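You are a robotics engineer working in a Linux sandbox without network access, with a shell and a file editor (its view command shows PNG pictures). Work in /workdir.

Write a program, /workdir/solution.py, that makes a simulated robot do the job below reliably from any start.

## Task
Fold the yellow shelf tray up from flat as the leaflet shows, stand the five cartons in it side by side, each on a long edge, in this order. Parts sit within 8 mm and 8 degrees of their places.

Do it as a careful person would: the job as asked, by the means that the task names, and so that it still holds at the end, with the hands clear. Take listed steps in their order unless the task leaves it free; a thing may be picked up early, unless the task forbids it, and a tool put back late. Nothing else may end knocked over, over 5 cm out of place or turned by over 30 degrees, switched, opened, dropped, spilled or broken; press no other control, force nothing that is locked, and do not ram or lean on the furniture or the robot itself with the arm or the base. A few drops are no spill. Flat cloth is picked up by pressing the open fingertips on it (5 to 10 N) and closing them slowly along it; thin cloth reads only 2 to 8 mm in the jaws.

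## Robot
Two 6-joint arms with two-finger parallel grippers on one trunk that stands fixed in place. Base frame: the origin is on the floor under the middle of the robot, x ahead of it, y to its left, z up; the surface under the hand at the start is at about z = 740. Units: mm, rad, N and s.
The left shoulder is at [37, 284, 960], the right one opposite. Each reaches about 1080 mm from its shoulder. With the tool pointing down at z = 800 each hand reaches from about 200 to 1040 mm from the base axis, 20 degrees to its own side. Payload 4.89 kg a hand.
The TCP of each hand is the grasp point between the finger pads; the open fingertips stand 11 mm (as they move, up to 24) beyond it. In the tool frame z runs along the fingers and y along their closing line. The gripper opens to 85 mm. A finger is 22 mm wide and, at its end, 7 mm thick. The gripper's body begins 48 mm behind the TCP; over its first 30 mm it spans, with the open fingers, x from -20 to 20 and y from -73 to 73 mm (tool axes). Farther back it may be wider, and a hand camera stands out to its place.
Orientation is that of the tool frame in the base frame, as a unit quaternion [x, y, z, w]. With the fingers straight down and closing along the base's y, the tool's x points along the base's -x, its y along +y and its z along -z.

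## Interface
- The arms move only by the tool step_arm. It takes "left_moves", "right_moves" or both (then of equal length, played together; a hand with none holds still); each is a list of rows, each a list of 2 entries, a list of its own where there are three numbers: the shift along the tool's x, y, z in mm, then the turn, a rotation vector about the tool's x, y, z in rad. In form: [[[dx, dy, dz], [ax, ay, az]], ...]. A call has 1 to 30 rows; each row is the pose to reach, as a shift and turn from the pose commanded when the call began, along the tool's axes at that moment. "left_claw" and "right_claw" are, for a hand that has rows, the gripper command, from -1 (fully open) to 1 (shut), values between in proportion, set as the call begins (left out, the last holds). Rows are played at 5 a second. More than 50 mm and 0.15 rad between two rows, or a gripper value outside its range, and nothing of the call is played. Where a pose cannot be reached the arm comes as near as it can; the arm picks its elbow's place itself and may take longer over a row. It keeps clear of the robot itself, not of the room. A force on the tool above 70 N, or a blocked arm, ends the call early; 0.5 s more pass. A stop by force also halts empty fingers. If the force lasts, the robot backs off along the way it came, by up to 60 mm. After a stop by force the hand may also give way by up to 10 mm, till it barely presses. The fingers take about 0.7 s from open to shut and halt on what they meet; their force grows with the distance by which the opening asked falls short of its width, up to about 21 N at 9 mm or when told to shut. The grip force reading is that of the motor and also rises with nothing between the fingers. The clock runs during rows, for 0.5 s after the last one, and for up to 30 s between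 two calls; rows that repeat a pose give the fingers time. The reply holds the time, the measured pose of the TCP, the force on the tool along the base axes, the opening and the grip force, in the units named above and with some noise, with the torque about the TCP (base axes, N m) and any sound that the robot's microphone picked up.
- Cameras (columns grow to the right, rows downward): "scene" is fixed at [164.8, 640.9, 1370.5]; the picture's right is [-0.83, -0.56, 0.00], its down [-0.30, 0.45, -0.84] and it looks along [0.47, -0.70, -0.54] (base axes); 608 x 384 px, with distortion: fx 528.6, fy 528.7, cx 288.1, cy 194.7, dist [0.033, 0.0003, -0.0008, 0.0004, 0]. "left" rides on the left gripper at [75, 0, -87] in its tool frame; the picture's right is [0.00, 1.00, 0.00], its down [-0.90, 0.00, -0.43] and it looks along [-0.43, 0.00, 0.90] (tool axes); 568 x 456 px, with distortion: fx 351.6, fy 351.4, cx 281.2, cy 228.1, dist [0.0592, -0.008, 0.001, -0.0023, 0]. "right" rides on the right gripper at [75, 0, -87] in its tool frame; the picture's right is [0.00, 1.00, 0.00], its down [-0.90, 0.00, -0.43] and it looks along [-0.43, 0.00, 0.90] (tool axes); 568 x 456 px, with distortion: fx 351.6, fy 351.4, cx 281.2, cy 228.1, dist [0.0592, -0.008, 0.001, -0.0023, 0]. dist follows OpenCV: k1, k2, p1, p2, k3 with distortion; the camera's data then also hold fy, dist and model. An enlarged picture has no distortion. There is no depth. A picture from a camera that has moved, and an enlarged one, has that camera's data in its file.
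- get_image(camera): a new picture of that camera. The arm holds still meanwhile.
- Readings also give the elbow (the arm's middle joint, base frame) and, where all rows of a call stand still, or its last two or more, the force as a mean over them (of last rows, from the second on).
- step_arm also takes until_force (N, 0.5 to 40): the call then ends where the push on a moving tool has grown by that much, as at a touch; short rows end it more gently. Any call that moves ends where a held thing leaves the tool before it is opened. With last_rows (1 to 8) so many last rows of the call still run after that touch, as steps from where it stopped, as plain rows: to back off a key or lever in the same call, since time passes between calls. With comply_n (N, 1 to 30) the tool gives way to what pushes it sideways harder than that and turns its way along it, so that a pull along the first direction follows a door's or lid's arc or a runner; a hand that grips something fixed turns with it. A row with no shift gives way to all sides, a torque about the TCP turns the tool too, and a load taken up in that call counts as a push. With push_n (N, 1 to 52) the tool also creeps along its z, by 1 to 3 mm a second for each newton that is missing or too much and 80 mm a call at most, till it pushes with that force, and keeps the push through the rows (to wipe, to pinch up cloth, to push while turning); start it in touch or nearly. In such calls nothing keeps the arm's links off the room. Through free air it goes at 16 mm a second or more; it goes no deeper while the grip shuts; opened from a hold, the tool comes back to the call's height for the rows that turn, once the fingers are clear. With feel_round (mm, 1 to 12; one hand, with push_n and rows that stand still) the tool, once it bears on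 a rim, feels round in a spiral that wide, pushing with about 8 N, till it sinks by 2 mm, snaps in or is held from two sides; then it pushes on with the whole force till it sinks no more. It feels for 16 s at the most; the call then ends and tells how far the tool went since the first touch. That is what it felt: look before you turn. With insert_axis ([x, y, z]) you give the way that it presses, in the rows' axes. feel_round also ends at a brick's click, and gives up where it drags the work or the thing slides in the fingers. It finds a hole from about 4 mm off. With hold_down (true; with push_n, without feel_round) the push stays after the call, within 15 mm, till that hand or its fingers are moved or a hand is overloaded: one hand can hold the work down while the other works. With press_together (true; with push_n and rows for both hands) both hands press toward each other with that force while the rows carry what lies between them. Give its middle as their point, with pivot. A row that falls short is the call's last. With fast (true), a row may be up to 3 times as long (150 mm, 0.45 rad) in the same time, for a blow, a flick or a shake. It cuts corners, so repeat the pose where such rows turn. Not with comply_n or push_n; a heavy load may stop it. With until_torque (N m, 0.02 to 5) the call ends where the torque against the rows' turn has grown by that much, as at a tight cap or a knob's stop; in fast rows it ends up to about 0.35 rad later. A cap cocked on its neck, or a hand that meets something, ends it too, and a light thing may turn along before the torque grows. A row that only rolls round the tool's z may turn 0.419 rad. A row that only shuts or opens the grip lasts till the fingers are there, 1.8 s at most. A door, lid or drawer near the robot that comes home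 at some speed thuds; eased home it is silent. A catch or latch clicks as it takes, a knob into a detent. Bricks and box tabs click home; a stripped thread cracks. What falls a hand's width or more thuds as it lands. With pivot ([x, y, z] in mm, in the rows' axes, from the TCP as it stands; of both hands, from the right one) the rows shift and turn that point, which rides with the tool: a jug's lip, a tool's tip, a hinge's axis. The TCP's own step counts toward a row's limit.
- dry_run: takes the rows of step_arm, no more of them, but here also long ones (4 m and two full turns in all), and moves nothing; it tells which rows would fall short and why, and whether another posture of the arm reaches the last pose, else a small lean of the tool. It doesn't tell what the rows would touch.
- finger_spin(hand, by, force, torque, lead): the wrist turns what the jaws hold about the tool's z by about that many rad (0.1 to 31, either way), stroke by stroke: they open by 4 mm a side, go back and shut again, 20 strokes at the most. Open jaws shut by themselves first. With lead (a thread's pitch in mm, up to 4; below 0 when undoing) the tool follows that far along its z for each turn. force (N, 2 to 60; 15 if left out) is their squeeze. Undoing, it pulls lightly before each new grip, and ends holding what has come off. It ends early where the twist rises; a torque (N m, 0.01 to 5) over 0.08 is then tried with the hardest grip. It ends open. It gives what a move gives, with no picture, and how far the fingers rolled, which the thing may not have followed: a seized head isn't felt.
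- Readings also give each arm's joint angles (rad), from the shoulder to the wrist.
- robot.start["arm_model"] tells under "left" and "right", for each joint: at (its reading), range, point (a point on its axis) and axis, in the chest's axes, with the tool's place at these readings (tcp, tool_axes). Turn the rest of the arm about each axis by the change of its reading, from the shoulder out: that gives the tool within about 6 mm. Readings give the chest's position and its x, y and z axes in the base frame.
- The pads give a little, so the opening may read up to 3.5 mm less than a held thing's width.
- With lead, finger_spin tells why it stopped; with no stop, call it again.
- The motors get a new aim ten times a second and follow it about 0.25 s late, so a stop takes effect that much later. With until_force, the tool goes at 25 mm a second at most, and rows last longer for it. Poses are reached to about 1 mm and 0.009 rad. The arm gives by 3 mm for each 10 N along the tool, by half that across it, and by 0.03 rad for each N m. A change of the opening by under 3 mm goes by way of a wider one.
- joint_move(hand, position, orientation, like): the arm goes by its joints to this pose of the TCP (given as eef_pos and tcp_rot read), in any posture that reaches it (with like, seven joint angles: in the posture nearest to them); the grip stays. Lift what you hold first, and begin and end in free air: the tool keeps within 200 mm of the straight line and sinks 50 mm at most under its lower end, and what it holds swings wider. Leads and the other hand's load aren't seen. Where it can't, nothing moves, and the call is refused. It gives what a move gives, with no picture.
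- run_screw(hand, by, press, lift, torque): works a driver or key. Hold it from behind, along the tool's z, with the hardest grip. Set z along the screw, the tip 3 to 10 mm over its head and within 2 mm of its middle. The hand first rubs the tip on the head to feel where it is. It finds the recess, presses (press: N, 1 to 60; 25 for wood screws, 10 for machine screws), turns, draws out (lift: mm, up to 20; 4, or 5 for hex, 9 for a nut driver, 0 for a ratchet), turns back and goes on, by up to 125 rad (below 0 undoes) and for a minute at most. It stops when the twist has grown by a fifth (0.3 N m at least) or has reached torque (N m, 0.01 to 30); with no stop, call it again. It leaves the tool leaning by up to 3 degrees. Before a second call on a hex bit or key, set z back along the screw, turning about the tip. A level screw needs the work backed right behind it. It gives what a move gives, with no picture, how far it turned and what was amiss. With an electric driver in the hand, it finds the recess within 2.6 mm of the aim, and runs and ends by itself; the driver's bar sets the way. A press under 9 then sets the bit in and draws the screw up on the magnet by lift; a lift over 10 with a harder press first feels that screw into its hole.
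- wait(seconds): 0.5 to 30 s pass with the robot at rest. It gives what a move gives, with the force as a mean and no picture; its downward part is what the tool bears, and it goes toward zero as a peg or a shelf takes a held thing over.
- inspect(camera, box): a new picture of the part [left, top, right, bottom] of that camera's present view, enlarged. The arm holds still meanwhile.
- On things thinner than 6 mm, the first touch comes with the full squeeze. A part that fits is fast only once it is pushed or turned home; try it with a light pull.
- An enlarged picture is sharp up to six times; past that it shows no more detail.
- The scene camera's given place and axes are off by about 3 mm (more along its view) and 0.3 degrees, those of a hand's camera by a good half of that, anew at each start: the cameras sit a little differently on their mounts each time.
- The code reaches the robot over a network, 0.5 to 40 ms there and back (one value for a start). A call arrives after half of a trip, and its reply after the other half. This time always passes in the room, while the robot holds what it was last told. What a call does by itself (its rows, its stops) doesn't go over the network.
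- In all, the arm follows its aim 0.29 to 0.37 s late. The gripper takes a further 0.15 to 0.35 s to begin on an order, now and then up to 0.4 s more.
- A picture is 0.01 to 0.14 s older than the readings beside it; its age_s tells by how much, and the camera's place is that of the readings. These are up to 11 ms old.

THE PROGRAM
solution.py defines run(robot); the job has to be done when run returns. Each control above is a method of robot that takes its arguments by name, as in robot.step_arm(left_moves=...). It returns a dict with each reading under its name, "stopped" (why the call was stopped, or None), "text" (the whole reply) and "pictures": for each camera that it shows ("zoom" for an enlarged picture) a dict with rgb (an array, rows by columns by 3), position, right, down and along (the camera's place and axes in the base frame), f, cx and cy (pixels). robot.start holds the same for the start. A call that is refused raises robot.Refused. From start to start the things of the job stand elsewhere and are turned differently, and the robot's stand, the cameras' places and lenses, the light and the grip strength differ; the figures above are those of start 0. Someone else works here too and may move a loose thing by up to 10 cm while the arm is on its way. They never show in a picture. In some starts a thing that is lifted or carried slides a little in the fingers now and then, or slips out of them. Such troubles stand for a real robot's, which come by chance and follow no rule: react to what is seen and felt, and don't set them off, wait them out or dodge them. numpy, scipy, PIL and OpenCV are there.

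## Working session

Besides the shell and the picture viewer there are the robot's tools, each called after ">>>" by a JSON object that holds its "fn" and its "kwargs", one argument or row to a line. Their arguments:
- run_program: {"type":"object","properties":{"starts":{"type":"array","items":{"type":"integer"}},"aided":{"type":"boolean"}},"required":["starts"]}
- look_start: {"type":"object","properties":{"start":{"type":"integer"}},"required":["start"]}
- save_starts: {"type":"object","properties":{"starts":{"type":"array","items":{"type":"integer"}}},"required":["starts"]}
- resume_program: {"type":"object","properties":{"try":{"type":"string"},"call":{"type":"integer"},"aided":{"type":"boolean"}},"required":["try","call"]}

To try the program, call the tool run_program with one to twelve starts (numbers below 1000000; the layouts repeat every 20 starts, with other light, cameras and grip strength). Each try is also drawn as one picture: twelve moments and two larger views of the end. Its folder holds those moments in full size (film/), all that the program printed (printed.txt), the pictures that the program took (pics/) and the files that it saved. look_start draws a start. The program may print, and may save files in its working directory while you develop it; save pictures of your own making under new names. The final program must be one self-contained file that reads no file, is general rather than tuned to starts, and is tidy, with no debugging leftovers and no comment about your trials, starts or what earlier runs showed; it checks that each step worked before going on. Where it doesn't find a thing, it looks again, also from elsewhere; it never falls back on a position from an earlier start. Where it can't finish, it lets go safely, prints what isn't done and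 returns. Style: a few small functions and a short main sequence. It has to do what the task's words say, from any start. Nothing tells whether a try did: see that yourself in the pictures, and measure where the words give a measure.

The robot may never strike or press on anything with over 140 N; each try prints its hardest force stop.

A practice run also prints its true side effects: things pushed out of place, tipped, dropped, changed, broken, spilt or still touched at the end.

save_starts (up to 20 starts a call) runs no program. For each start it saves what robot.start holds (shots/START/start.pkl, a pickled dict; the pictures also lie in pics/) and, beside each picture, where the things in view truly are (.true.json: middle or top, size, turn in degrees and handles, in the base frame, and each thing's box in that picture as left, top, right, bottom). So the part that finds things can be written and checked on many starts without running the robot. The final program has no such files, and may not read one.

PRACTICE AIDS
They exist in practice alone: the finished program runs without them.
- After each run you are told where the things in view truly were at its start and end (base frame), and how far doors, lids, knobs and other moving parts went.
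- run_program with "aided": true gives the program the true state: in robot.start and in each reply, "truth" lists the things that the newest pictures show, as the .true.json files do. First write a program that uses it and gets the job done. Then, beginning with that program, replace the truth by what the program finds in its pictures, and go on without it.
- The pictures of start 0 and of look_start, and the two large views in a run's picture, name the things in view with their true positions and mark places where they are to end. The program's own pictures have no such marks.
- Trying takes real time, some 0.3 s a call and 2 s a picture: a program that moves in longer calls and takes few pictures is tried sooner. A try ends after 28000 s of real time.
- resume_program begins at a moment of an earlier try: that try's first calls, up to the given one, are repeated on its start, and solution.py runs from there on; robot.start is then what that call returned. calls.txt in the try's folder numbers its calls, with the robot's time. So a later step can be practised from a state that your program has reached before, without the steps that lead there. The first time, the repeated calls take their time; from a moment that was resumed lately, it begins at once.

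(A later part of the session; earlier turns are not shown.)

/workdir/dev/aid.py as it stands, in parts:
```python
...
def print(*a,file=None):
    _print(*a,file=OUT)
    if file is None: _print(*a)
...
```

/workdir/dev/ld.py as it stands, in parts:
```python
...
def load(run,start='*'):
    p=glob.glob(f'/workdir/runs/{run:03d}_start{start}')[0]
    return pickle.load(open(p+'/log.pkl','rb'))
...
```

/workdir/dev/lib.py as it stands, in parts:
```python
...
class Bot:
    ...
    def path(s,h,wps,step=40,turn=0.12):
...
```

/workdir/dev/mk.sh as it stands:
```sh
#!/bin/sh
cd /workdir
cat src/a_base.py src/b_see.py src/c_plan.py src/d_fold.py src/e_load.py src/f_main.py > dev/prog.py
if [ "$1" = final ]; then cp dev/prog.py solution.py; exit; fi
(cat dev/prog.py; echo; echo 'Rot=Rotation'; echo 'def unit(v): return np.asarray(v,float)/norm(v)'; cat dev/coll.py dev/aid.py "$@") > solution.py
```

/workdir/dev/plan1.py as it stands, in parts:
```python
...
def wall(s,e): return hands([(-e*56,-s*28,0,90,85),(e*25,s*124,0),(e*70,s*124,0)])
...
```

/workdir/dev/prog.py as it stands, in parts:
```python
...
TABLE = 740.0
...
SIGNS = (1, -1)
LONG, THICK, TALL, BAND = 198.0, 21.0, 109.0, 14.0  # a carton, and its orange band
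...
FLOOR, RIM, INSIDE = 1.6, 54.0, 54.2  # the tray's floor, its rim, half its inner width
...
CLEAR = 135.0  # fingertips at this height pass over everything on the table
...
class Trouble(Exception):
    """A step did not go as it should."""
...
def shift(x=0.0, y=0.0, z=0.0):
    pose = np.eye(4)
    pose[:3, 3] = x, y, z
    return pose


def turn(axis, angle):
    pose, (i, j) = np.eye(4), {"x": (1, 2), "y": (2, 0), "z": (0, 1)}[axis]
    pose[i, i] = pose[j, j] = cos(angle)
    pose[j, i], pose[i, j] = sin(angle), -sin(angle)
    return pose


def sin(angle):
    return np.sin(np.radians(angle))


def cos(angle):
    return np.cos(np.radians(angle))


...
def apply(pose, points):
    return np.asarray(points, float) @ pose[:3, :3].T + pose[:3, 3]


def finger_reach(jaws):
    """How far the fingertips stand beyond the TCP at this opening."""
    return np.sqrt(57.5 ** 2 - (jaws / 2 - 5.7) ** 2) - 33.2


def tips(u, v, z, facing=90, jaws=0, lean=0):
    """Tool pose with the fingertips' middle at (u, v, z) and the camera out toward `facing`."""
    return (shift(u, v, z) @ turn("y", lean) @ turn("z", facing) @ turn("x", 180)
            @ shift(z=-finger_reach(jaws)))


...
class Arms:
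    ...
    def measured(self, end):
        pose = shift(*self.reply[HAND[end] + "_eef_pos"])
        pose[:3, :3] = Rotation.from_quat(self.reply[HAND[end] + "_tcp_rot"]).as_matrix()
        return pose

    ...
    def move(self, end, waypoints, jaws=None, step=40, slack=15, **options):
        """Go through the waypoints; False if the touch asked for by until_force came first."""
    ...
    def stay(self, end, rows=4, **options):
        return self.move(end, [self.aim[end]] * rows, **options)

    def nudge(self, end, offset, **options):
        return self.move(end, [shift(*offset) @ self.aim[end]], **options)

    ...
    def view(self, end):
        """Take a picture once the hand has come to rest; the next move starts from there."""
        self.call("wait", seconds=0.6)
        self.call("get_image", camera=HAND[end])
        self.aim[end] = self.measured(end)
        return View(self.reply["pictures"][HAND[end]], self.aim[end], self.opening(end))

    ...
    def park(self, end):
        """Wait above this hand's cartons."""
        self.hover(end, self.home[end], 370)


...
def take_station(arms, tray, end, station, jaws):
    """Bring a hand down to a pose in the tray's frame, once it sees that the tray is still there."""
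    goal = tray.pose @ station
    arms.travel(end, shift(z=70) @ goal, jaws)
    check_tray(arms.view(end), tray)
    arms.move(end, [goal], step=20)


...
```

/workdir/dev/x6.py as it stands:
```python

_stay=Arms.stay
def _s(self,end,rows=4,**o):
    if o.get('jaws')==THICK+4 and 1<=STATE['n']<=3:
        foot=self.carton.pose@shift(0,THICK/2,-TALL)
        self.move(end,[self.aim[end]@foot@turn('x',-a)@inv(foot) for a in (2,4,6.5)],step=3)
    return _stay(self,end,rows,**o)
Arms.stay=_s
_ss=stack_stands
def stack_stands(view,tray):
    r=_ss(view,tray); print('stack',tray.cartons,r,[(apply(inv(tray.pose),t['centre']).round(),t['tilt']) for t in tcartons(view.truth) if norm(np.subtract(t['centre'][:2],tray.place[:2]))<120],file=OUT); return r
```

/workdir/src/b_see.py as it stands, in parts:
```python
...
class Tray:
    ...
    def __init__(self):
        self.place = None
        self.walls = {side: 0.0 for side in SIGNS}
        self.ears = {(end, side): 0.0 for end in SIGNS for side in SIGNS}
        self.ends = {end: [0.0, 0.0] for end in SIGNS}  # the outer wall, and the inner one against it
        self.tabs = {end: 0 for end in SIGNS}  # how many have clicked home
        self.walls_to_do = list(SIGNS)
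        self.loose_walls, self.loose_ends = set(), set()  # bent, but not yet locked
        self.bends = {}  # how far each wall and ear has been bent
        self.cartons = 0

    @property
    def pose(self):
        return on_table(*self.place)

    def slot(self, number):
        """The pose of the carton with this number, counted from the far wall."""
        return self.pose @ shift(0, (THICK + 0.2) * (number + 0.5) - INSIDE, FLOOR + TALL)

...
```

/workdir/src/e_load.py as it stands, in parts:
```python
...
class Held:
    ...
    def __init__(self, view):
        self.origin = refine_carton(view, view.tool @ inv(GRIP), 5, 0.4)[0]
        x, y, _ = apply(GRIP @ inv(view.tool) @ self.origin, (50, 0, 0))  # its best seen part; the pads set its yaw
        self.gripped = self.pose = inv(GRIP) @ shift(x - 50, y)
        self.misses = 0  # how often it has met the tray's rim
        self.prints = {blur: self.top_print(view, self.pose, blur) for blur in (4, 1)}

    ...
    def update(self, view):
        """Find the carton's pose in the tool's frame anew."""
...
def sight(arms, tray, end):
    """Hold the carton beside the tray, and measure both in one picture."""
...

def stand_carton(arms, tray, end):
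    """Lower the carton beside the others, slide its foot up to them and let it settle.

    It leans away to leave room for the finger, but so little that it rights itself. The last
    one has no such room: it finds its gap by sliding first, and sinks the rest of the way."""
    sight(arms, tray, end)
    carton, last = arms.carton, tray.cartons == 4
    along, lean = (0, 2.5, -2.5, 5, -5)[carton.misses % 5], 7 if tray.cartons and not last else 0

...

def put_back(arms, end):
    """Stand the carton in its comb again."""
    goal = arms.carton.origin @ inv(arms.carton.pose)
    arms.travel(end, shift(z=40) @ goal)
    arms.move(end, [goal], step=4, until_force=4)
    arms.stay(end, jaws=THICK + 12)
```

```bash
cd /workdir; for d in runs/0[345]*; do [ -f $d/dev.txt ] && echo -n "$(basename $d) $(grep "held" $d/dev.txt | sed 's/.*pitch //' | awk '{a=$1<0?-$1:$1; if(a>m)m=a} END{print NR, m}'); "; done; echo; grep "held" runs/046_start54/dev.txt | cut -c1-150; grep -n -B3 -A3 "^9[01][0-9] " runs/046_start54/trace.txt | cut -c1-170 | head -30; grep -n "carry_tray" runs/045_start54/trace.txt runs/046_start54/trace.txt| cut -c1-200; ls runs/046_start54; grep -n -i "slip\|left the tool" runs/04[56]_start54/calls.txt | cut -c1-300
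```

```text
030_start20 0 ; 031_start20 0 ; 032_start20 0 ; 033_start20 0 ; 034_start40 15 1.7; 034_start41 15 1.1; 035_start41 0 ; 036_start41 0 ; 037_start41 0 ; 038_start42 0 ; 038_start43 6 0.1; 038_start44 0 ; 038_start45 21 1.4; 039_start46 15 0.3; 039_start62 19 4.8; 039_start63 15 0.6; 039_start64 15 0.3; 040_start46 0 ; 041_start47 15 0.2; 041_start48 0 ; 041_start49 0 ; 041_start50 15 0.8; 042_start49 0 ; 043_start49 0 ; 044_start48 15 1.7; 044_start49 15 0.1; 044_start51 15 1.8; 044_start52 12 0.2; 045_start52 15 0.2; 045_start53 15 0.3; 045_start54 0 ; 045_start55 15 0.2; 046_start54 15 1.8; 046_start56 15 0.3; 046_start57 15 0.7; 046_start58 16 1.2; 046_start59 0 ; 047_start52 6 0.2; 048_start59 0 ; 049_start59 0 ; 050_start59 0 ; 051_start59 0 ; 052_start59 0 ; 053_start59 0 ; 054_start59 0 ; 055_start59 6 0.1; 055_start79 12 0.5; 
  held [-1.3  0.3] slid [-1.2 -0.2  0.3] pitch -0.1 0.99 true-est [-2.3 -1.  -1.7] tilt 1 vs 0.2
  held [-1.3  0.3] slid [-1.2 -0.1  0.4] pitch -0.0 0.99 true-est [-2.4 -0.2 -1.7] tilt 1 vs 0.1
  held [-1.3  0.3] slid [-1.3 -0.2 -0.1] pitch -0.1 0.99 true-est [-2.1 -0.3 -2.1] tilt 0 vs 0.2
  held [-1.1  0. ] slid [-1.3  0.2 -0. ] pitch -0.1 0.99 true-est [-1.5 -0.2  1.8] tilt 0 vs 0.1
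  held [-1.1  0. ] slid [-2.4 -0.2 -4.4] pitch -1.8 0.98 true-est [-1.3  0.1  2.7] tilt 7 vs 7.2
  held [-1.1  0. ] slid [-2.5 -0.5 -4.3] pitch -1.8 0.98 true-est [-0.8  0.4  2.3] tilt 7 vs 6.8
  held [0.1 0.6] slid [-1.2 -0.1 -0.3] pitch -0.0 0.99 true-est [-1.7 -0.9  1.2] tilt 0 vs 0.1
  held [0.1 0.6] slid [-1.4 -0.6 -0.2] pitch 0.0 0.98 true-est [-1.5 -0.6  0.9] tilt 7 vs 6.8
  held [0.1 0.6] slid [-1.3 -0.7 -0.2] pitch 0.0 0.98 true-est [-1.4 -0.4  1.1] tilt 7 vs 7.1
  held [2.7 1.1] slid [-0.4 -0.3  0.2] pitch -0.0 0.98 true-est [ 0.3 -0.5 -1.4] tilt 1 vs 0.4
  held [2.7 1.1] slid [-0.4 -0.5  0.1] pitch -0.2 0.97 true-est [ 0.5 -0.6 -1.3] tilt 7 vs 6.9
  held [2.7 1.1] slid [-0.5 -0.5  0.4] pitch -0.2 0.97 true-est [ 0.3 -0.6 -1.1] tilt 7 vs 6.9
  held [1.5 0.9] slid [-0.7 -0.5 -0.3] pitch -0.0 0.98 true-est [ 0.1 -0.2  3.6] tilt 0 vs 0.3
  held [1.5 0.9] slid [-0.6 -0.4  0. ] pitch 0.0 0.98 true-est [ 0.6 -0.5  3.4] tilt 0 vs 0.2
  held [1.5 0.9] slid [-0.7 -0.2  0.1] pitch -0.1 0.98 true-est [ 0.8 -0.7  3.2] tilt 0 vs 0.2
268-889 right travel/hover/park/find_tray p=[ 621.  -322.7  381.8] f=[0.2, -0.4, -0.6] w=84.7 c=4 g=0.0 ow=85.3
269-892 left travel/hover/find_tray/find_tray p=[704.7  47.4 269.3] f=[0.9, -0.6, 0.5] w=85.3 c=4 g=0.1 ow=84.7
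270-896 left travel/hover/find_cartons/load_carton p=[585.3 400.2 379.7] f=[0.1, 0.1, 0.4] w=85.3 c=4 g=0.2 ow=84.7
271:902 right travel/pick_carton/load_carton/persist p=[ 630.4 -347.8  157.6] f=[0.8, -0.8, 0.2] w=42.5 c=4 g=0.1 ow=85.3
272:905 right pick_carton/load_carton/persist/run p=[ 630.3 -353.6  145.2] f=[0.0, 0.3, 1.0] w=42.5 c=4 g=0.1 ow=85.3
273:907 right pick_carton/load_carton/persist/run p=[ 630.8 -354.9  120.9] f=[0.2, 0.0, -0.6] w=42.5 c=4 g=0.1 ow=85.3
274:909 right grip/pick_carton/load_carton p=[ 630.9 -354.6  121. ] f=[-0.3, 0.1, -0.2] w=20.7 c=4 g=30.4 ow=85.3
275:914 left back_off/withdraw/persist/run p=[584.  399.7 428.7] f=[1.0, 0.5, 0.6] w=85.3 c=4 g=0.0 ow=0.0
276:916 left travel/hover/park/withdraw p=[587.5 399.7 383.5] f=[-0.6, -0.1, -0.3] w=85.3 c=4 g=0.2 ow=0.0
277:917 right back_off/withdraw/persist/run p=[ 630.6 -354.6  206.3] f=[-0.7, 0.4, -0.5] w=0.0 c=4 g=23.8 ow=85.3
278:919 right travel/hover/park/withdraw p=[ 617.6 -350.7  382.1] f=[0.0, 0.4, -0.5] w=85.4 c=4 g=0.2 ow=85.3
279-922 left travel/hover/find_tray/find_tray p=[708.6  47.4 271.8] f=[-1.0, 0.5, -0.5] w=85.3 c=4 g=0.0 ow=85.4
280-927 left travel/hover/find_cartons/load_carton p=[586.3 403.4 380. ] f=[0.8, 0.7, 0.3] w=85.3 c=4 g=0.1 ow=85.4
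281-934 right travel/pick_carton/load_carton/persist p=[ 626.  -355.1  161.3] f=[0.3, 0.8, 0.2] w=42.4 c=4 g=0.0 ow=85.3
runs/045_start54/trace.txt:32:135 right travel/take_station/carry_tray/make_room p=[636.9  24.2 102.8] f=[-0.6, -0.5, 0.0] w=39.9 c=0 g=0.0 ow=85.4
runs/045_start54/trace.txt:33:138 right take_station/carry_tray/make_room/raise_wall p=[633.5  27.2  36.4] f=[0.1, 0.4, 0.2] w=39.9 c=0 g=0.1 ow=85.4
runs/045_start54/trace.txt:34:140 right grip/carry_tray/make_room p=[633.5  27.2  36.3] f=[0.6, 0.8, -0.5] w=2.1 c=0 g=24.2 ow=85.4
runs/046_start54/trace.txt:32:110 right travel/take_station/carry_tray/make_room p=[635.7  25.7 103.6] f=[0.2, 0.8, -0.2] w=40.2 c=0 g=0.2 ow=85.2
runs/046_start54/trace.txt:33:112 right take_station/carry_tray/make_room/raise_wall p=[632.5  26.9  36. ] f=[0.3, -0.3, -0.4] w=40.2 c=0 g=0.0 ow=85.2
runs/046_start54/trace.txt:34:115 right grip/carry_tray/make_room p=[632.6  26.9  36. ] f=[0.1, -0.1, -0.3] w=1.8 c=0 g=24.3 ow=85.2
runs/046_start54/trace.txt:35:118 right carry_tray/make_room/raise_wall/persist p=[596.8 -13.1  79.7] f=[-0.3, -0.3, 0.8] w=1.8 c=0 g=24.4 ow=85.2
runs/046_start54/trace.txt:36:120 right carry_tray/make_room/raise_wall/persist p=[597.8 -13.4  41.9] f=[-0.1, -0.2, 0.7] w=1.8 c=0 g=24.5 ow=85.2
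runs/046_start54/trace.txt:37:123 right carry_tray/make_room/raise_wall p=[598.7 -13.7  42.1] f=[-0.2, -0.2, -0.2] w=40.1 c=0 g=0.1 ow=85.2
runs/046_start54/trace.txt:122:411 right travel/take_station/carry_tray/make_room p=[602.1 -10.  106.4] f=[0.3, 0.1, -0.8] w=39.4 c=0 g=0.1 ow=85.3
runs/046_start54/trace.txt:123:415 right take_station/carry_tray/make_room/close_end p=[599.9 -12.3  32.7] f=[-0.3, -0.2, 0.6] w=39.4 c=0 g=0.2 ow=85.3
runs/046_start54/trace.txt:124:417 right grip/carry_tray/make_room p=[599.9 -12.2  32.7] f=[0.1, -0.2, 0.1] w=2.0 c=0 g=24.0 ow=85.3
runs/046_start54/trace.txt:125:420 right carry_tray/make_room/close_end/persist p=[671.  -23.2  76.8] f=[0.0, -0.8, -0.6] w=2.0 c=0 g=25.1 ow=85.3
runs/046_start54/trace.txt:126:423 right carry_tray/make_room/close_end/persist p=[671.8 -21.7  33.6] f=[0.2, 0.2, 0.8] w=2.0 c=0 g=23.9 ow=85.3
runs/046_start54/trace.txt:127:425 right carry_tray/make_room/close_end p=[671.8 -21.6  33.6] f=[0.2, 0.8, -0.2] w=40.2 c=0 g=0.0 ow=85.3
runs/046_start54/trace.txt:167:546 right travel/take_station/carry_tray/make_room p=[673.5 -25.  103.7] f=[-0.2, 0.7, 0.1] w=40.5 c=2 g=0.0 ow=85.2
runs/046_start54/trace.txt:168:550 right take_station/carry_tray/make_room/close_end p=[673.  -21.5  34.2] f=[0.1, 0.0, -0.1] w=40.5 c=2 g=0.0 ow=85.2
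runs/046_start54/trace.txt:169:552 right grip/carry_tray/make_room p=[673.  -21.5  33.8] f=[-0.2, 0.1, 0.2] w=2.0 c=2 g=24.6 ow=85.2
runs/046_start54/trace.txt:170:554 right carry_tray/make_room/close_end/persist p=[660.2  48.5  78.6] f=[-0.1, 0.0, 0.6] w=2.0 c=2 g=24.5 ow=85.2
runs/046_start54/trace.txt:171:557 right carry_tray/make_room/close_end/persist p=[662.1  47.4  33.9] f=[-1.1, -0.2, 0.3] w=2.0 c=2 g=24.7 ow=85.2
runs/046_start54/trace.txt:172:559 right carry_tray/make_room/close_end p=[662.1  47.4  33.9] f=[0.9, -0.2, 0.2] w=39.9 c=2 g=0.1 ow=85.2
calls.txt
dev.txt
film
film.png
log.pkl
pics
printed.txt
solution.py
trace.txt
```

```bash
cd /workdir; cp -r src dev/src_old2; python - <<'E'
p='src/e_load.py'; s=open(p).read()
a=s.index('def stand_carton'); b=s.index('def put_back')
new='''def over_slot(tray, carton, along, aside, rise):
    """Tool pose with the held carton so far off its slot.

    Beside others it leans away to leave room for the finger, but so little that it rights itself."""
    lean, foot = 7 if 0 < tray.cartons < 4 else 0, shift(0, THICK / 2, -TALL)
    return tray.slot(tray.cartons) @ shift(along, aside, rise) @ foot @ turn("x", -lean) @ inv(carton.pose @ foot)


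def lower_carton(arms, tray, end, along):
    """Lower the carton into the tray; False if it lands on the rim.

    The last one has no room to lean: it finds its gap by sliding first, and stops above the floor."""
    carton, last = arms.carton, tray.cartons == 4
    at = lambda aside, rise: over_slot(tray, carton, along, aside, rise)
    if not arms.move(end, [at(10, RIM + 12)], step=5, until_force=4):
        raise Trouble("the carton met its neighbour")
    carton.update(arms.view(end))
    rise = finger_reach(THICK) - carton.pose[2, 3] + 3 if last else 2
    if last:
        arms.move(end, [at(10, RIM + 6), at(-5, RIM + 6), at(-4, RIM + 6)], step=3)
    arms.move(end, [at(-4 if last else 10, rise)], step=4, until_force=4)
    carton.update(arms.view(end))
    feet = apply(arms.measured(end) @ carton.pose, [(s * LONG / 2, 0, -TALL) for s in SIGNS])
    if feet[:, 2].max() < TABLE + FLOOR + rise + 8:
        return True
    arms.nudge(end, (0, 0, 12), step=6)
    return False


def stand_carton(arms, tray, end):
    """Lower the carton beside the others, slide its foot up to them and let it settle."""
    sight(arms, tray, end)
    offsets = sorted((0, 2.5, -2.5, 5, -5), key=lambda along: abs(along - tray.offset[end]))
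    arms.move(end, [over_slot(tray, arms.carton, offsets[0], 10, CLEAR)], step=20)
    for tray.offset[end] in offsets:
        if lower_carton(arms, tray, end, tray.offset[end]):
            break
    else:
        tray.offset[end] = 0
        raise Trouble("the carton did not go down into the tray")
    if tray.cartons < 4:
        for way in (-14, 2.5):
            arms.nudge(end, way * tray.pose[:3, 1], step=3)
    arms.stay(end, 5, jaws=THICK + 4)
    tray.cartons += 1
    arms.move(end, [arms.aim[end] @ shift(z=-height) for height in (25, 50)], step=8)


def straighten(arms, tray):
    """Lift the newest carton by its upper edge till it stands, should it lean toward the near wall."""
    end, foot, arc = 1 if tray.place[1] > 0 else -1, (tray.cartons - 1) * THICK - INSIDE, []
    for lean in np.linspace(65, 0, 14):
        v, z = foot + THICK * cos(lean) + TALL * sin(lean) + 12, TALL * cos(lean) - np.interp(lean, (45, 65), (18, 36))
        arc.append(tips(0, v, z if v > INSIDE + 16 else max(z, RIM + 4)))
    arms.park(-end)
    take_station(arms, tray, end, arc[0], jaws=0)
    arms.move(end, [tray.pose @ pose for pose in arc[1:]], step=4, until_force=6)
    arms.nudge(end, 8 * tray.pose[:3, 1])


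'''
s=s[:a]+new+s[b:]
s=s.replace("        self.misses = 0  # how often it has met the tray's rim\n","")
open(p,'w').write(s)
p='src/b_see.py'; s=open(p).read()
s=s.replace("        self.cartons = 0\n","        self.cartons = 0\n        self.offset = {end: 0 for end in SIGNS}  # how far along u each hand has to aim to clear the rim\n")
open(p,'w').write(s)
E
grep -n "" runs/055_start79/calls.txt | awk -F'[ :]+' '1' | sed -n '1,3p;395,440p' | cut -c1-110
```

```text
1:1 2.4 s step_arm
2:2 4.7 s step_arm
3:3 5.8 s wait
395:395 870.1 s step_arm
396:396 871.2 s wait
397:397 871.2 s get_image
398:398 874.8 s step_arm
399:399 875.9 s wait
400:400 875.9 s get_image
401:401 877.6 s step_arm
402:402 879.5 s step_arm
403:403 881.6 s step_arm
404:404 882.7 s wait
405:405 882.7 s get_image
406:406 884.9 s step_arm
407:407 886.2 s step_arm
408:408 890.6 s step_arm
409:409 891.7 s wait
410:410 891.7 s get_image
411:411 898.0 s step_arm
412:412 901.6 s step_arm
413:413 902.7 s wait
414:414 902.7 s get_image
415:415 910.8 s step_arm
416:416 911.9 s wait
417:417 911.9 s get_image
418:418 917.7 s step_arm
419:419 918.6 s step_arm
420:420 920.5 s step_arm
421:421 922.8 s step_arm
422:422 925.1 s step_arm
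423:423 928.7 s step_arm
424:424 931.6 s step_arm
425:425 932.7 s wait
426:426 932.7 s get_image
427:427 935.6 s step_arm
428:428 936.9 s step_arm
429:429 938.2 s step_arm
430:430 941.1 s step_arm
431:431 944.0 s step_arm
432:432 945.1 s wait
433:433 945.1 s get_image
434:434 949.4 s step_arm
435:435 950.5 s wait
436:436 950.5 s get_image
437:437 953.0 s step_arm
438:438 959.8 s step_arm
439:439 960.6 s step_arm
440:440 961.5 s step_arm
```

```bash
cd /workdir; dev/mk.sh dev/x6.py; python -c "import ast;ast.parse(open('solution.py').read())"
```

```text
(no output)
```

>>> {"fn": "run_program", "kwargs": {
  "starts": [79],
  "aided": true
}}

```text
start 79: the program ran to its end; ended at 940 s after 457 calls; force stops 0; side effects: none; picture: runs/056_start79/film.png
truly, at the start (base frame, mm): yellow shelf tray middle [615.0, -15.0, 741.0], turned 114.0 degrees; sealed battery carton middle [634.0, 376.0, 800.0], turned 35.0 degrees; sealed battery carton middle [666.0, 330.0, 800.0], turned 35.0 degrees; sealed battery carton middle [698.0, 285.0, 800.0], turned 35.0 degrees; sealed battery carton middle [519.0, -304.0, 800.0], turned 13.0 degrees; sealed battery carton middle [531.0, -358.0, 800.0], turned 13.0 degrees; carton comb middle [525.0, -331.0, 755.0], turned -77.0 degrees; carton comb middle [666.0, 330.0, 755.0], turned -55.0 degrees; yellow shelf tray left back ear middle [596.0, -166.0, 741.0], turned to 0.0 degrees (shut 90.0, open 0.0); yellow shelf tray left inner wall middle [693.0, -189.0, 741.0], turned to -0.0 degrees (shut 90.0, open 0.0); yellow shelf tray right front ear middle [634.0, 135.0, 741.0], turned to 0.0 degrees (shut 90.0, open 0.0); yellow shelf tray left wall top middle [682.0, -163.0, 741.0], turned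 to -0.0 degrees (shut 90.0, open 0.0); yellow shelf tray right inner wall middle [536.0, 158.0, 741.0], turned to -0.0 degrees (shut 90.0, open 0.0); yellow shelf tray left outer wall middle [670.0, -137.0, 741.0], turned to 0.0 degrees (shut 90.0, open 0.0); yellow shelf tray right wall top middle [548.0, 132.0, 741.0], turned to -0.0 degrees (shut 90.0, open 0.0); yellow shelf tray right outer wall middle [559.0, 107.0, 741.0], turned to 0.0 degrees (shut 90.0, open 0.0)
truly, at the end (base frame, mm): yellow shelf tray middle [733.0, -29.0, 741.0], turned 88.0 degrees; sealed battery carton middle [634.0, 376.0, 800.0], turned 35.0 degrees; sealed battery carton middle [666.0, 330.0, 800.0], turned 35.0 degrees; sealed battery carton middle [698.0, 285.0, 800.0], turned 35.0 degrees; sealed battery carton middle [519.0, -304.0, 800.0], turned 13.0 degrees; sealed battery carton middle [531.0, -358.0, 800.0], turned 13.0 degrees; carton comb middle [525.0, -331.0, 755.0], turned -77.0 degrees; carton comb middle [666.0, 330.0, 755.0], turned -55.0 degrees; yellow shelf tray left wall top middle [728.0, -169.0, 784.0], turned to 44.5 degrees (shut 90.0, open 0.0); yellow shelf tray right wall top middle [737.0, 133.0, 741.0], turned to -0.0 degrees (shut 90.0, open 0.0); yellow shelf tray right back ear middle [704.0, 76.0, 766.0], turned to 92.4 degrees (shut 90.0, open 0.0); yellow shelf tray left inner wall middle [729.0, -144.0, 793.0], turned to 68.6 degrees (shut 90.0, open 0.0)
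truly, parts that move: yellow shelf tray left back ear turns from 90 (shut) to 0 (open) degrees: 0 at the start, -27.7 to 159 on the way, 89.2 at the end; yellow shelf tray left inner wall turns from 90 (shut) to 0 (open) degrees: -0 at the start, -0 to 117.6 on the way, 68.6 at the end; yellow shelf tray right front ear turns from 90 (shut) to 0 (open) degrees: 0 at the start, -58.5 to 143.3 on the way, 84.8 at the end; yellow shelf tray left wall top turns from 90 (shut) to 0 (open) degrees: -0 at the start, -0 to 79.2 on the way, 44.5 at the end; yellow shelf tray right inner wall turns from 90 (shut) to 0 (open) degrees: -0 at the start, -0 to -0 on the way, -0 at the end; yellow shelf tray left outer wall turns from 90 (shut) to 0 (open) degrees: 0 at the start, -0.1 to 91 on the way, 51.9 at the end; yellow shelf tray right wall top turns from 90 (shut) to 0 (open) degrees: -0 at the start, -0 to 0.1 on the way, -0 at the end; yellow shelf tray right outer wall turns from 90 (shut) to 0 (open) degrees: 0 at the start, 0 to 0.2 on the way, 0.1 at the end
Trouble: the end wall is not between the fingers.
Trouble: the tray is not where it was.
Trouble: the tray is not where it was.
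Trouble: the end wall has not locked.
Trouble: the end wall has not locked.
Trouble: the end wall has not locked.
Not done: the first end wall, the second end wall, carton 1, carton 2, carton 3, carton 4, carton 5.
```

```bash
cd /workdir; grep "^stack\|Trouble\|STOP\|sight" runs/056_start79/dev.txt | cut -c1-260
```

```text
STOP stopped in row 9 (left hand): the force on the tool changed by as much as was asked; the c ['square_walls', 'fold_ears']
STOP stopped in row 9 (right hand): the force on the tool changed by as much as was asked; the  ['square_walls', 'fold_ears']
Trouble: the end wall is not between the fingers.
Trouble: the tray is not where it was.
Trouble: the tray is not where it was.
Trouble: the end wall has not locked.
Trouble: the end wall has not locked.
Trouble: the end wall has not locked.
```

```bash
cd /workdir; cut -c1-230 runs/056_start79/dev.txt | tail -22; grep -n "fold_end" runs/056_start79/trace.txt | head -42 | cut -c1-170; echo; grep -n "fold_end" runs/055_start79/trace.txt | head -36 | cut -c1-170; cat dev/x7.py dev/x8.py
```

```text
177 tray [615.1 -14.4 115. ] err [-2.9  0.6 -0.2] walls [90. 93.] ends [0. 0. 0. 0.] ears [-15, -30, -12, -30] clicks 0 | bw=89 fw=94 lbe=-13 lfe=-31 rbe=-13 rfe=-31
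209 tray [659.1 -33.9  96. ] err [-3.9  2.1 -0.2] walls [91.  91.5] ends [0. 0. 0. 0.] ears [-15, -30, -12, -30] clicks 0 | bw=89 fw=93 lbe=-13 lfe=-31 rbe=-13 rfe=-30
STOP stopped in row 9 (left hand): the force on the tool changed by as much as was asked; the c ['square_walls', 'fold_ears']
299 tray [661.1 -32.7  96.4] err [-3.9  1.3 -0.2] walls [88.5 90.8] ends [0. 0. 0. 0.] ears [94, 88, -12, -30] clicks 0 | bw=86 fw=92 lbe=-13 lfe=-31 rbe=93 rfe=85
STOP stopped in row 9 (right hand): the force on the tool changed by as much as was asked; the  ['square_walls', 'fold_ears']
396 tray [663.6 -34.4  96.2] err [-2.4  0.6  0. ] walls [89.5 91.5] ends [0. 0. 0. 0.] ears [93, 86, 93, 88] clicks 0 | bw=88 fw=92 lbe=95 lfe=90 rbe=93 rfe=85
428 tray [720.1 -25.2  90. ] err [-2.9  1.8  0. ] walls [91.  90.8] ends [0. 0. 0. 0.] ears [93, 85, 92, 88] clicks 0 | bw=89 fw=92 lbe=95 lfe=90 rbe=93 rfe=85
Trouble: the end wall is not between the fingers.
528 tray [721.9 -25.7  89.2] err [-3.1  1.3 -0.4] walls [91.  89.2] ends [ 0.  0. 40. 52.] ears [94, 87, 92, 88] clicks 0 | bw=89 fw=91 lbe=91 lfe=90 liw=68 low=22 lwt=7 rbe=93 rfe=85
Trouble: the tray is not where it was.
572 tray [722.9 -24.9  89.2] err [-3.1  3.1 -0.3] walls [90.5 89.2] ends [ 0.  0. 30. 63.] ears [94, 88, 92, 88] clicks 0 | bw=89 fw=90 lbe=91 lfe=90 liw=68 low=22 lwt=7 rbe=93 rfe=85
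Trouble: the tray is not where it was.
612 tray [723.1 -25.9  89. ] err [-3.9  2.1 -0.4] walls [91.  89.2] ends [ 0.  0. 30. 64.] ears [94, 87, 92, 88] clicks 0 | bw=89 fw=90 lbe=91 lfe=90 liw=68 low=22 lwt=7 rbe=93 rfe=85
710 tray [726.4 -25.9  89. ] err [-2.6  3.1  0.1] walls [89.  89.2] ends [  0.   0.  45. 111.] ears [95, 88, 92, 88] clicks 0 | bw=88 fw=90 lbe=89 lfe=89 liw=69 low=52 lwt=44 rbe=93 rfe=85
Trouble: the end wall has not locked.
726 tray [725.6 -25.9  88.8] err [-3.4  3.1 -0.1] walls [90.  89.2] ends [  0.   0.  46. 108.] ears [95, 88, 92, 88] clicks 0 | bw=88 fw=90 lbe=89 lfe=89 liw=69 low=52 lwt=44 rbe=93 rfe=85
819 tray [728.4 -25.9  88.8] err [-1.6  3.1  0.1] walls [88.5 89.2] ends [  0.   0.  45. 112.] ears [95, 88, 92, 88] clicks 0 | bw=88 fw=90 lbe=89 lfe=89 liw=69 low=52 lwt=44 rbe=92 rfe=85
Trouble: the end wall has not locked.
835 tray [727.9 -25.9  88.6] err [-2.1  3.1 -0.1] walls [89.  89.2] ends [  0.   0.  45. 110.] ears [95, 88, 92, 88] clicks 0 | bw=88 fw=90 lbe=89 lfe=89 liw=69 low=52 lwt=44 rbe=92 rfe=85
930 tray [731.4 -26.9  88.6] err [-1.6  2.1  0.2] walls [87.5 90.8] ends [  0.   0.  46. 117.] ears [94, 86, 92, 88] clicks 0 | bw=88 fw=90 lbe=89 lfe=89 liw=69 low=52 lwt=44 rbe=92 rfe=85
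Trouble: the end wall has not locked.
Not done: the first end wall, the second end wall, carton 1, carton 2, carton 3, carton 4, carton 5.
132:432 right travel/hover/park/fold_end p=[ 500.4 -329.1  381.9] f=[-0.4, -0.4, -0.3] w=85.2 c=0 g=0.0 ow=85.0
133:436 left travel/take_station/hold_floor/fold_end p=[720.6  36.1 103.3] f=[0.6, 0.1, 0.3] w=0.0 c=0 g=20.4 ow=85.2
134:439 left take_station/hold_floor/fold_end/close_end p=[719.7  38.3  31. ] f=[0.4, -0.4, -0.4] w=0.0 c=0 g=20.7 ow=85.2
135:441 left touch_down/hold_floor/fold_end p=[719.3  38.6  26.1] f=[-0.1, 1.3, 0.5] w=0.0 c=0 g=19.0 ow=85.2
136:442 left _s/hold_floor/fold_end p=[719.5  38.4  25.5] f=[-11.0, 5.1, 35.1] w=0.0 c=0 g=19.1 ow=85.2
138:450 right take_station/peel/raise_end/fold_end p=[ 718.1 -259.2   31.2] f=[0.1, -1.0, -0.3] w=0.1 c=0 g=21.6 ow=0.0
140:453 right peel/raise_end/fold_end p=[ 718.4 -252.7   24.1] f=[-1.1, -4.0, 4.0] w=0.1 c=0 g=19.0 ow=0.0
142:459 right lift_edge/peel/raise_end/fold_end p=[ 717.9 -236.7   63.8] f=[0.9, -3.0, 0.9] w=0.1 c=0 g=18.6 ow=0.0
143:464 right back_off/peel/raise_end/fold_end p=[ 718.8 -264.9   55.6] f=[-0.8, 0.1, -0.1] w=0.1 c=0 g=21.9 ow=0.0
144:465 right peel/raise_end/fold_end/close_end p=[ 718.1 -251.8   25.5] f=[-1.5, 0.2, 0.6] w=0.1 c=0 g=21.3 ow=0.0
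146:471 right lift_edge/peel/raise_end/fold_end p=[ 717.5 -242.    43.2] f=[1.3, -2.0, 1.5] w=0.1 c=0 g=19.0 ow=0.0
147:482 right raise_end/fold_end/close_end/persist p=[ 719.7 -200.5   88.5] f=[0.0, 0.0, -0.2] w=0.1 c=0 g=21.5 ow=0.0
148:483 right raise_end/fold_end/close_end/persist p=[ 720.  -201.1   48.3] f=[-0.4, -3.1, 1.8] w=0.1 c=0 g=19.0 ow=0.0
149:486 right crease_ridge/fold_end/close_end/persist p=[ 720.9 -144.7   82.4] f=[-0.3, -0.1, 0.6] w=0.1 c=0 g=19.5 ow=0.0
150:489 right crease_ridge/fold_end/close_end/persist p=[ 720.8 -134.3   78.2] f=[0.1, -5.2, 10.3] w=0.1 c=0 g=19.4 ow=0.0
151:498 right crease_ridge/fold_end/close_end/persist p=[ 720.4 -144.9   84.9] f=[-1.5, 0.1, -0.2] w=0.1 c=0 g=21.8 ow=0.0
152:500 right roll_inner_wall/fold_end/close_end/persist p=[ 719.7 -165.6   85.7] f=[0.1, 0.3, 0.2] w=40.1 c=0 g=0.1 ow=0.0
153:504 right roll_inner_wall/fold_end/close_end/persist p=[ 719.8 -114.3   47.4] f=[-0.2, 0.1, -0.2] w=40.1 c=0 g=0.1 ow=0.0
154:505 right lock_end/fold_end/close_end/persist p=[ 719.6 -119.5   46.7] f=[0.5, -0.6, 0.1] w=30.0 c=0 g=0.2 ow=0.0
155:507 right lock_end/fold_end/close_end/persist p=[ 720.1 -124.4   39.1] f=[0.3, -0.9, -0.4] w=20.7 c=0 g=0.1 ow=0.0
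156:508 right lock_end/fold_end/close_end/persist p=[ 720.2 -127.6   37.4] f=[0.1, 0.0, 1.1] w=12.8 c=0 g=0.0 ow=0.0
157:509 right lock_end/fold_end/close_end/persist p=[ 720.3 -131.5   37.2] f=[0.0, -1.0, 1.5] w=2.3 c=0 g=22.9 ow=0.0
167:542 left travel/take_station/hold_floor/fold_end p=[721.1  36.7 104.7] f=[-0.4, -0.6, -0.2] w=0.0 c=0 g=23.3 ow=85.3
168:545 left take_station/hold_floor/fold_end/close_end p=[723.1  35.9  32.1] f=[0.4, 0.6, 0.0] w=0.0 c=0 g=23.1 ow=85.3
169:546 left touch_down/hold_floor/fold_end p=[723.   35.7  25.7] f=[0.1, 0.2, 0.4] w=0.0 c=0 g=19.0 ow=85.3
170:548 left _s/hold_floor/fold_end p=[723.   35.7  25.2] f=[-10.0, 5.8, 34.3] w=0.0 c=0 g=18.8 ow=85.3
171:553 right travel/take_station/raise_end/fold_end p=[ 720.6 -257.6   97.8] f=[0.6, 0.2, 0.1] w=0.0 c=0 g=21.8 ow=0.0
180:584 left travel/take_station/hold_floor/fold_end p=[722.4  35.6 104.4] f=[0.7, 0.6, -1.1] w=0.2 c=0 g=18.1 ow=85.2
181:587 left take_station/hold_floor/fold_end/close_end p=[724.9  37.   30.9] f=[-0.5, 0.6, 0.0] w=0.2 c=0 g=18.1 ow=85.2
182:588 left touch_down/hold_floor/fold_end p=[724.1  38.   25.9] f=[0.0, -0.2, 0.9] w=0.2 c=0 g=19.0 ow=85.2
183:590 left _s/hold_floor/fold_end p=[724.2  38.1  25.4] f=[-9.8, 5.3, 33.6] w=0.2 c=0 g=18.4 ow=85.2
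184:594 right travel/take_station/raise_end/fold_end p=[ 719.5 -255.9   98.7] f=[-0.7, -0.5, 0.5] w=0.0 c=0 g=23.7 ow=0.2
193:622 right travel/hover/park/fold_end p=[ 500.2 -329.2  380.4] f=[1.1, 0.5, -0.7] w=84.7 c=0 g=0.0 ow=84.5
194:626 left travel/take_station/hold_floor/fold_end p=[724.9  36.9 102. ] f=[-0.1, 0.4, -0.2] w=0.1 c=0 g=21.5 ow=84.7
195:629 left take_station/hold_floor/fold_end/close_end p=[724.6  34.8  32.3] f=[-0.2, 0.3, -1.7] w=0.1 c=0 g=20.8 ow=84.7
196:630 left touch_down/hold_floor/fold_end p=[724.   36.   25.9] f=[-0.3, -0.3, 0.3] w=0.1 c=0 g=19.0 ow=84.7
197:632 left _s/hold_floor/fold_end p=[724.   35.9  25.4] f=[-10.5, 5.3, 35.0] w=0.1 c=0 g=18.8 ow=84.7
198:637 right travel/take_station/raise_end/fold_end p=[ 718.9 -257.7   98.7] f=[0.6, 0.1, -0.5] w=0.0 c=0 g=23.4 ow=0.1
199:640 right take_station/raise_end/fold_end/close_end p=[ 719.7 -256.2   28.7] f=[0.5, -0.9, 0.3] w=0.0 c=0 g=23.4 ow=0.1
200:646 right crease_ridge/fold_end/close_end/persist p=[ 721.6 -146.8   81.1] f=[-0.1, -2.0, -2.0] w=0.0 c=0 g=19.0 ow=0.1
201:649 right crease_ridge/fold_end/close_end/persist p=[ 721.9 -135.2   78.4] f=[-0.8, -7.1, 12.2] w=0.0 c=0 g=19.1 ow=0.1
202:658 right crease_ridge/fold_end/close_end/persist p=[ 721.5 -147.    85.6] f=[0.2, -0.3, 0.4] w=0.0 c=0 g=23.3 ow=0.1

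134:464 right travel/take_station/hold_floor/fold_end p=[695.5 -84.5 102.1] f=[0.5, -0.2, -0.2] w=0.0 c=0 g=22.7 ow=85.0
135:468 right take_station/hold_floor/fold_end/close_end p=[692.6 -87.9  32.5] f=[0.2, 0.3, -0.2] w=0.0 c=0 g=22.7 ow=85.0
136:469 right touch_down/hold_floor/fold_end p=[693.3 -87.6  25.9] f=[0.5, 0.2, 0.9] w=0.0 c=0 g=19.1 ow=85.0
137:471 right _s/hold_floor/fold_end p=[693.3 -87.6  25.4] f=[-9.4, -0.8, 36.7] w=0.0 c=0 g=19.3 ow=85.0
139:479 left take_station/peel/raise_end/fold_end p=[726.8 207.9  33.6] f=[-0.5, -0.8, -1.5] w=0.0 c=0 g=20.9 ow=0.0
141:482 left peel/raise_end/fold_end p=[726.  199.6  24. ] f=[0.8, 0.3, 1.0] w=0.0 c=0 g=20.8 ow=0.0
143:488 left lift_edge/peel/raise_end/fold_end p=[724.6 180.9  63.9] f=[1.1, 2.5, 0.0] w=0.0 c=0 g=18.3 ow=0.0
144:492 left back_off/peel/raise_end/fold_end p=[728.  210.9  55.2] f=[0.7, -0.4, 0.3] w=0.0 c=0 g=21.2 ow=0.0
145:494 left peel/raise_end/fold_end/close_end p=[725.8 198.8  26.8] f=[0.9, 1.1, -0.5] w=0.0 c=0 g=21.0 ow=0.0
147:500 left lift_edge/peel/raise_end/fold_end p=[723.9 185.2  44.7] f=[0.4, 3.0, 1.4] w=0.0 c=0 g=19.5 ow=0.0
148:510 left raise_end/fold_end/close_end/persist p=[719.2 149.4  88.1] f=[-0.4, 1.0, 0.3] w=0.0 c=0 g=20.6 ow=0.0
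149:512 left raise_end/fold_end/close_end/persist p=[719.3 149.5  48.3] f=[0.8, 0.7, 1.0] w=0.0 c=0 g=21.1 ow=0.0
150:515 left crease_ridge/fold_end/close_end/persist p=[713.9  92.5  82.6] f=[-0.3, 1.7, -0.5] w=0.0 c=0 g=20.9 ow=0.0
151:518 left crease_ridge/fold_end/close_end/persist p=[712.4  82.6  77.8] f=[-2.6, 5.2, 9.1] w=0.0 c=0 g=19.4 ow=0.0
152:527 left crease_ridge/fold_end/close_end/persist p=[712.7  94.3  86.2] f=[0.0, 0.6, 0.0] w=0.0 c=0 g=21.1 ow=0.0
153:528 left roll_inner_wall/fold_end/close_end/persist p=[716.8 112.7  84.6] f=[-1.7, 0.3, 0.2] w=40.1 c=0 g=0.0 ow=0.0
154:533 left roll_inner_wall/fold_end/close_end/persist p=[711.8  62.9  46.9] f=[-0.8, -0.6, 1.1] w=40.1 c=0 g=0.1 ow=0.0
155:534 left lock_end/fold_end/close_end/persist p=[712.5  67.5  45.5] f=[-1.8, -1.1, 1.2] w=30.4 c=0 g=0.6 ow=0.0
156:536 left lock_end/fold_end/close_end/persist p=[713.   72.2  38.6] f=[-0.4, -0.7, 0.6] w=21.8 c=0 g=0.4 ow=0.0
157:537 left lock_end/fold_end/close_end/persist p=[713.2  73.4  38.6] f=[-0.3, -7.2, 4.2] w=17.0 c=0 g=10.3 ow=0.0
158:539 left lock_end/fold_end/close_end/persist p=[713.8  78.7  39.2] f=[-0.2, -3.7, 5.4] w=6.2 c=0 g=28.9 ow=0.0
159:541 left _s/lock_end/fold_end p=[714.2  78.8  39.3] f=[0.0, 0.2, -0.7] w=14.4 c=0 g=0.0 ow=0.0
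160:542 left lock_end/fold_end/close_end p=[713.   80.1  51.2] f=[0.0, 0.3, 0.2] w=14.4 c=0 g=0.0 ow=0.0
161:544 left _s/lock_end/fold_end p=[713.5  78.7  51.8] f=[2.4, -2.3, 0.7] w=6.6 c=0 g=9.6 ow=0.0
162:546 left lock_end/fold_end/close_end p=[715.   78.6  43.1] f=[-1.4, -2.2, 15.0] w=6.3 c=2 g=9.9 ow=0.0
163:549 left _s/lock_end/fold_end p=[715.4  78.6  42.9] f=[-0.5, 0.1, 0.2] w=22.1 c=2 g=0.1 ow=0.0
164:551 left back_off/lock_end/fold_end/close_end p=[714.7  79.3  96.7] f=[-1.0, 0.5, -0.7] w=22.1 c=2 g=0.0 ow=0.0
165:552 right back_off/fold_end/close_end/persist p=[693.  -88.7  58. ] f=[-0.2, 0.0, 0.8] w=0.0 c=2 g=22.9 ow=22.1
179:605 right travel/hover/park/fold_end p=[ 500.5 -330.6  381.2] f=[-0.1, 1.0, 0.0] w=85.0 c=2 g=0.1 ow=85.2
180:608 left travel/take_station/hold_floor/fold_end p=[708.1  47.4 100.6] f=[-0.2, 0.1, 0.2] w=0.2 c=2 g=20.8 ow=85.0
181:612 left take_station/hold_floor/fold_end/close_end p=[708.5  47.3  32.8] f=[0.6, 0.8, -0.4] w=0.2 c=2 g=20.6 ow=85.0
182:613 left touch_down/hold_floor/fold_end p=[710.2  47.3  25.9] f=[-0.7, -0.2, 0.5] w=0.2 c=2 g=19.1 ow=85.0
183:615 left _s/hold_floor/fold_end p=[710.2  47.3  25.4] f=[-10.7, 4.8, 34.7] w=0.2 c=2 g=19.2 ow=85.0
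185:623 right take_station/peel/raise_end/fold_end p=[ 709.8 -248.4   30.6] f=[0.4, 0.2, 0.1] w=0.0 c=2 g=24.0 ow=0.2
187:626 right peel/raise_end/fold_end p=[ 709.7 -242.7   24. ] f=[-1.2, -6.7, 1.8] w=0.0 c=2 g=18.9 ow=0.2
189:632 right lift_edge/peel/raise_end/fold_end p=[ 709.6 -226.3   64.4] f=[0.5, -2.3, 1.4] w=0.0 c=2 g=19.3 ow=0.2

def angles(arms,label,tray,end):
    r=arms.robot.get_image(camera=HAND[-end]); P=tparts(r['truth'])
    if not any(k.endswith('wt') and np.sign(t['centre'][1]-tray.place[1])==end for k,t in P.items()): P={**tparts(arms.robot.get_image(camera='scene')['truth']),**P}
    T=inv(tray.pose)@arms.measured(end); p=apply(T,(0,0,finger_reach(arms.opening(end))))
    print(label,'tip',p[[0,2]]*(end,1),'f',(np.array(arms.reply[HAND[end]+'_wrist_force'])@tray.pose[:3,:3])[[0,2]]*(end,1),'w',arms.opening(end),'c',arms.clicks,' '.join(f"{k[1:]}={t['now']:.0f}" for k,t in sorted(P.items()) if len(k)==3 and np.sign(t['centre'][1]-tray.place[1])==end),file=OUT)
def watch(tray,end,split=('raise_end','crease_ridge')):
    inner=Arms.move
    def m(self,e,waypoints,jaws=None,step=40,slack=15,**o):
        f=sys._getframe(1)
        while f.f_code.co_name in ('stay','nudge','back_off'): f=f.f_back
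        name=f.f_code.co_name
        if e!=end or name not in ('raise_end','lock_end','crease_ridge'): return inner(self,e,waypoints,jaws,step,slack,**o)
        for part in ([[w] for w in waypoints] if name in split else [waypoints]):
            r=inner(self,e,part,jaws,step,slack,**o); angles(self,name,tray,e)
        return r
    Arms.move=m
def eared(place):
    tray=Tray(); tray.place=np.array(place); tray.walls={1:90,-1:90}; tray.ears={k:90 for k in tray.ears}; tray.loose_walls={1,-1}; tray.walls_to_do=[]
    return tray

def run(robot):
    arms=Arms(robot); tray=eared([726.3,-28.2,89.7]); tray.loose_ends={-1}; tray.ends[-1]=[40,60]; end=-1; bench=Bench(); plain=Arms.move
    try:
        angles(arms,'start',tray,end); watch(tray,end)
        arms.move(end, behind_end(tray, end, [(112, 64), (165, 64),(165,24)]), step=6); angles(arms,'rest',tray,end)
        crease_ridge(arms,tray,end); roll_inner_wall(arms,tray,end); lock_end(arms,tray,end); tray.ends[end]=[90,180]; arms.back_off(-end)
        find_tray(arms,tray); Arms.move=plain
        tray.tabs[-1]=arms.clicks or 0.1; tray.loose_ends.clear(); p=tray.place
        bench.leaflet=survey(arms,tray); tray.place=p; bench.front=440; watch(tray,1)
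        close_end(arms,tray,bench)
    finally: pickle.dump(LOG,open('log.pkl','wb'))
```

```bash
cd /workdir; awk '$2>440 && $2<512' runs/056_start79/calls.txt | cut -c1-60 | tr '\n' ';'; echo; sed -n '137,147p' runs/056_start79/trace.txt | cut -c1-150; for d in runs/04[4-6]* runs/05[56]*; do grep -h "raise_end/fold_end/close_end" $d/trace.txt | grep -v "peel\|take_station" | awk -v d=$(basename $d) 'NR%2==0{print d, $0}' | cut -c1-130; done; python - <<'E'
import sys; sys.path.insert(0,'/workdir/dev')
from ld import *
L=load(56)
for e in L:
    if 420<e['clock']<530: print(e['clock'],e['label'],e['up'],e['tray']['place'])
E
```

```text
215 440.6 s step_arm;216 442.3 s step_arm;217 446.9 s step_arm;218 448.0 s wait;219 448.0 s get_image;220 449.9 s step_arm;221 451.6 s step_arm;222 452.9 s step_arm;223 454.8 s step_arm;224 458.9 s step_arm;225 462.4 s wait;226 463.7 s step_arm;227 465.4 s step_arm;228 467.3 s step_arm;229 471.4 s step_arm;230 478.2 s step_arm;231 481.6 s step_arm;232 482.9 s step_arm;233 486.4 s step_arm;234 488.6 s step_arm;235 494.1 s wait;236 498.2 s step_arm;237 499.5 s step_arm;238 503.8 s step_arm;239 505.1 s step_arm;240 506.7 s step_arm;241 508.0 s step_arm;242 509.1 s step_arm;243 511.0 s step_arm;
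447 right travel/take_station/peel/raise_end p=[ 723.5 -256.6  104.5] f=[-0.3, -0.1, -0.4] w=0.1 c=0 g=22.3 ow=0.0
450 right take_station/peel/raise_end/fold_end p=[ 718.1 -259.2   31.2] f=[0.1, -1.0, -0.3] w=0.1 c=0 g=21.6 ow=0.0
452 right touch_down/peel/raise_end p=[ 718.2 -258.8   23.9] f=[1.9, 0.2, 1.2] w=0.1 c=0 g=22.1 ow=0.0
453 right peel/raise_end/fold_end p=[ 718.4 -252.7   24.1] f=[-1.1, -4.0, 4.0] w=0.1 c=0 g=19.0 ow=0.0
455 right _s/lift_edge/peel p=[ 718.4 -252.6   24.1] f=[1.1, -10.3, 2.7] w=0.1 c=0 g=19.3 ow=0.0
459 right lift_edge/peel/raise_end/fold_end p=[ 717.9 -236.7   63.8] f=[0.9, -3.0, 0.9] w=0.1 c=0 g=18.6 ow=0.0
464 right back_off/peel/raise_end/fold_end p=[ 718.8 -264.9   55.6] f=[-0.8, 0.1, -0.1] w=0.1 c=0 g=21.9 ow=0.0
465 right peel/raise_end/fold_end/close_end p=[ 718.1 -251.8   25.5] f=[-1.5, 0.2, 0.6] w=0.1 c=0 g=21.3 ow=0.0
467 right _s/lift_edge/peel p=[ 718.  -250.7   25.6] f=[-0.3, -6.7, 1.5] w=0.1 c=0 g=18.7 ow=0.0
471 right lift_edge/peel/raise_end/fold_end p=[ 717.5 -242.    43.2] f=[1.3, -2.0, 1.5] w=0.1 c=0 g=19.0 ow=0.0
482 right raise_end/fold_end/close_end/persist p=[ 719.7 -200.5   88.5] f=[0.0, 0.0, -0.2] w=0.1 c=0 g=21.5 ow=0.0
044_start48 637 left raise_end/fold_end/close_end/persist p=[420.1  89.   85.7] f=[-1.9, 0.5, 0.7] w=0.2 c=2 g=18.7 ow=0.0
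044_start49 597 right raise_end/fold_end/close_end/persist p=[471.5 -95.6  85.3] f=[0.1, -0.7, 0.3] w=0.0 c=2 g=27.7 ow=0.0
044_start51 608 right raise_end/fold_end/close_end/persist p=[661.9  13.7  86.5] f=[0.1, -0.9, 1.0] w=0.0 c=2 g=20.6 ow=0.1
044_start52 594 left raise_end/fold_end/close_end/persist p=[762.5  13.7  85.6] f=[0.4, 0.0, 0.0] w=0.0 c=2 g=30.3 ow=0.0
045_start52 633 left raise_end/fold_end/close_end/persist p=[764.5  17.4  86.3] f=[0.9, 0.3, 1.0] w=0.3 c=2 g=30.9 ow=0.0
045_start53 639 right raise_end/fold_end/close_end/persist p=[ 595.7 -104.9   85.8] f=[0.3, -1.0, 0.5] w=0.0 c=2 g=20.9 ow=0.1
045_start55 645 left raise_end/fold_end/close_end/persist p=[511.6  29.6  85.9] f=[0.3, 0.0, 1.1] w=0.1 c=2 g=29.9 ow=0.3
046_start54 620 right raise_end/fold_end/close_end/persist p=[713.7 -73.   85.9] f=[0.7, -0.2, 1.2] w=0.0 c=2 g=24.8 ow=0.0
046_start56 589 left raise_end/fold_end/close_end/persist p=[676.  103.9  86.1] f=[0.6, 0.8, 1.0] w=0.0 c=2 g=18.6 ow=0.1
046_start57 611 left raise_end/fold_end/close_end/persist p=[474.7 -30.4  84.9] f=[0.6, -0.2, 0.7] w=0.0 c=2 g=18.5 ow=0.0
046_start58 562 left raise_end/fold_end/close_end/persist p=[585.9  43.   86. ] f=[0.2, 0.0, 0.7] w=0.0 c=2 g=25.9 ow=0.0
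055_start59 497 left raise_end/fold_end/close_end/persist p=[724.1 148.5  48.5] f=[-0.4, 0.1, -0.3] w=0.0 c=0 g=18.3 ow=0.0
055_start59 639 right raise_end/fold_end/close_end/persist p=[ 712.2 -191.1   47.9] f=[0.4, 0.0, 0.5] w=0.0 c=2 g=16.7 ow=0.0
055_start79 512 left raise_end/fold_end/close_end/persist p=[719.3 149.5  48.3] f=[0.8, 0.7, 1.0] w=0.0 c=0 g=21.1 ow=0.0
055_start79 656 right raise_end/fold_end/close_end/persist p=[ 708.5 -189.7   47.1] f=[1.3, -1.3, 1.9] w=0.0 c=2 g=23.6 ow=0.2
056_start79 483 right raise_end/fold_end/close_end/persist p=[ 720.  -201.1   48.3] f=[-0.4, -3.1, 1.8] w=0.1 c=0 g=19.0 ow=0.0
427.7 find_tray find_tray [723.6 -24.4  90. ]
437.2 take_station hold_floor [720.1 -25.2  90. ]
448.0 take_station peel [720.1 -25.2  90. ]
527.7 find_tray find_tray [720.1 -25.2  90. ]
```

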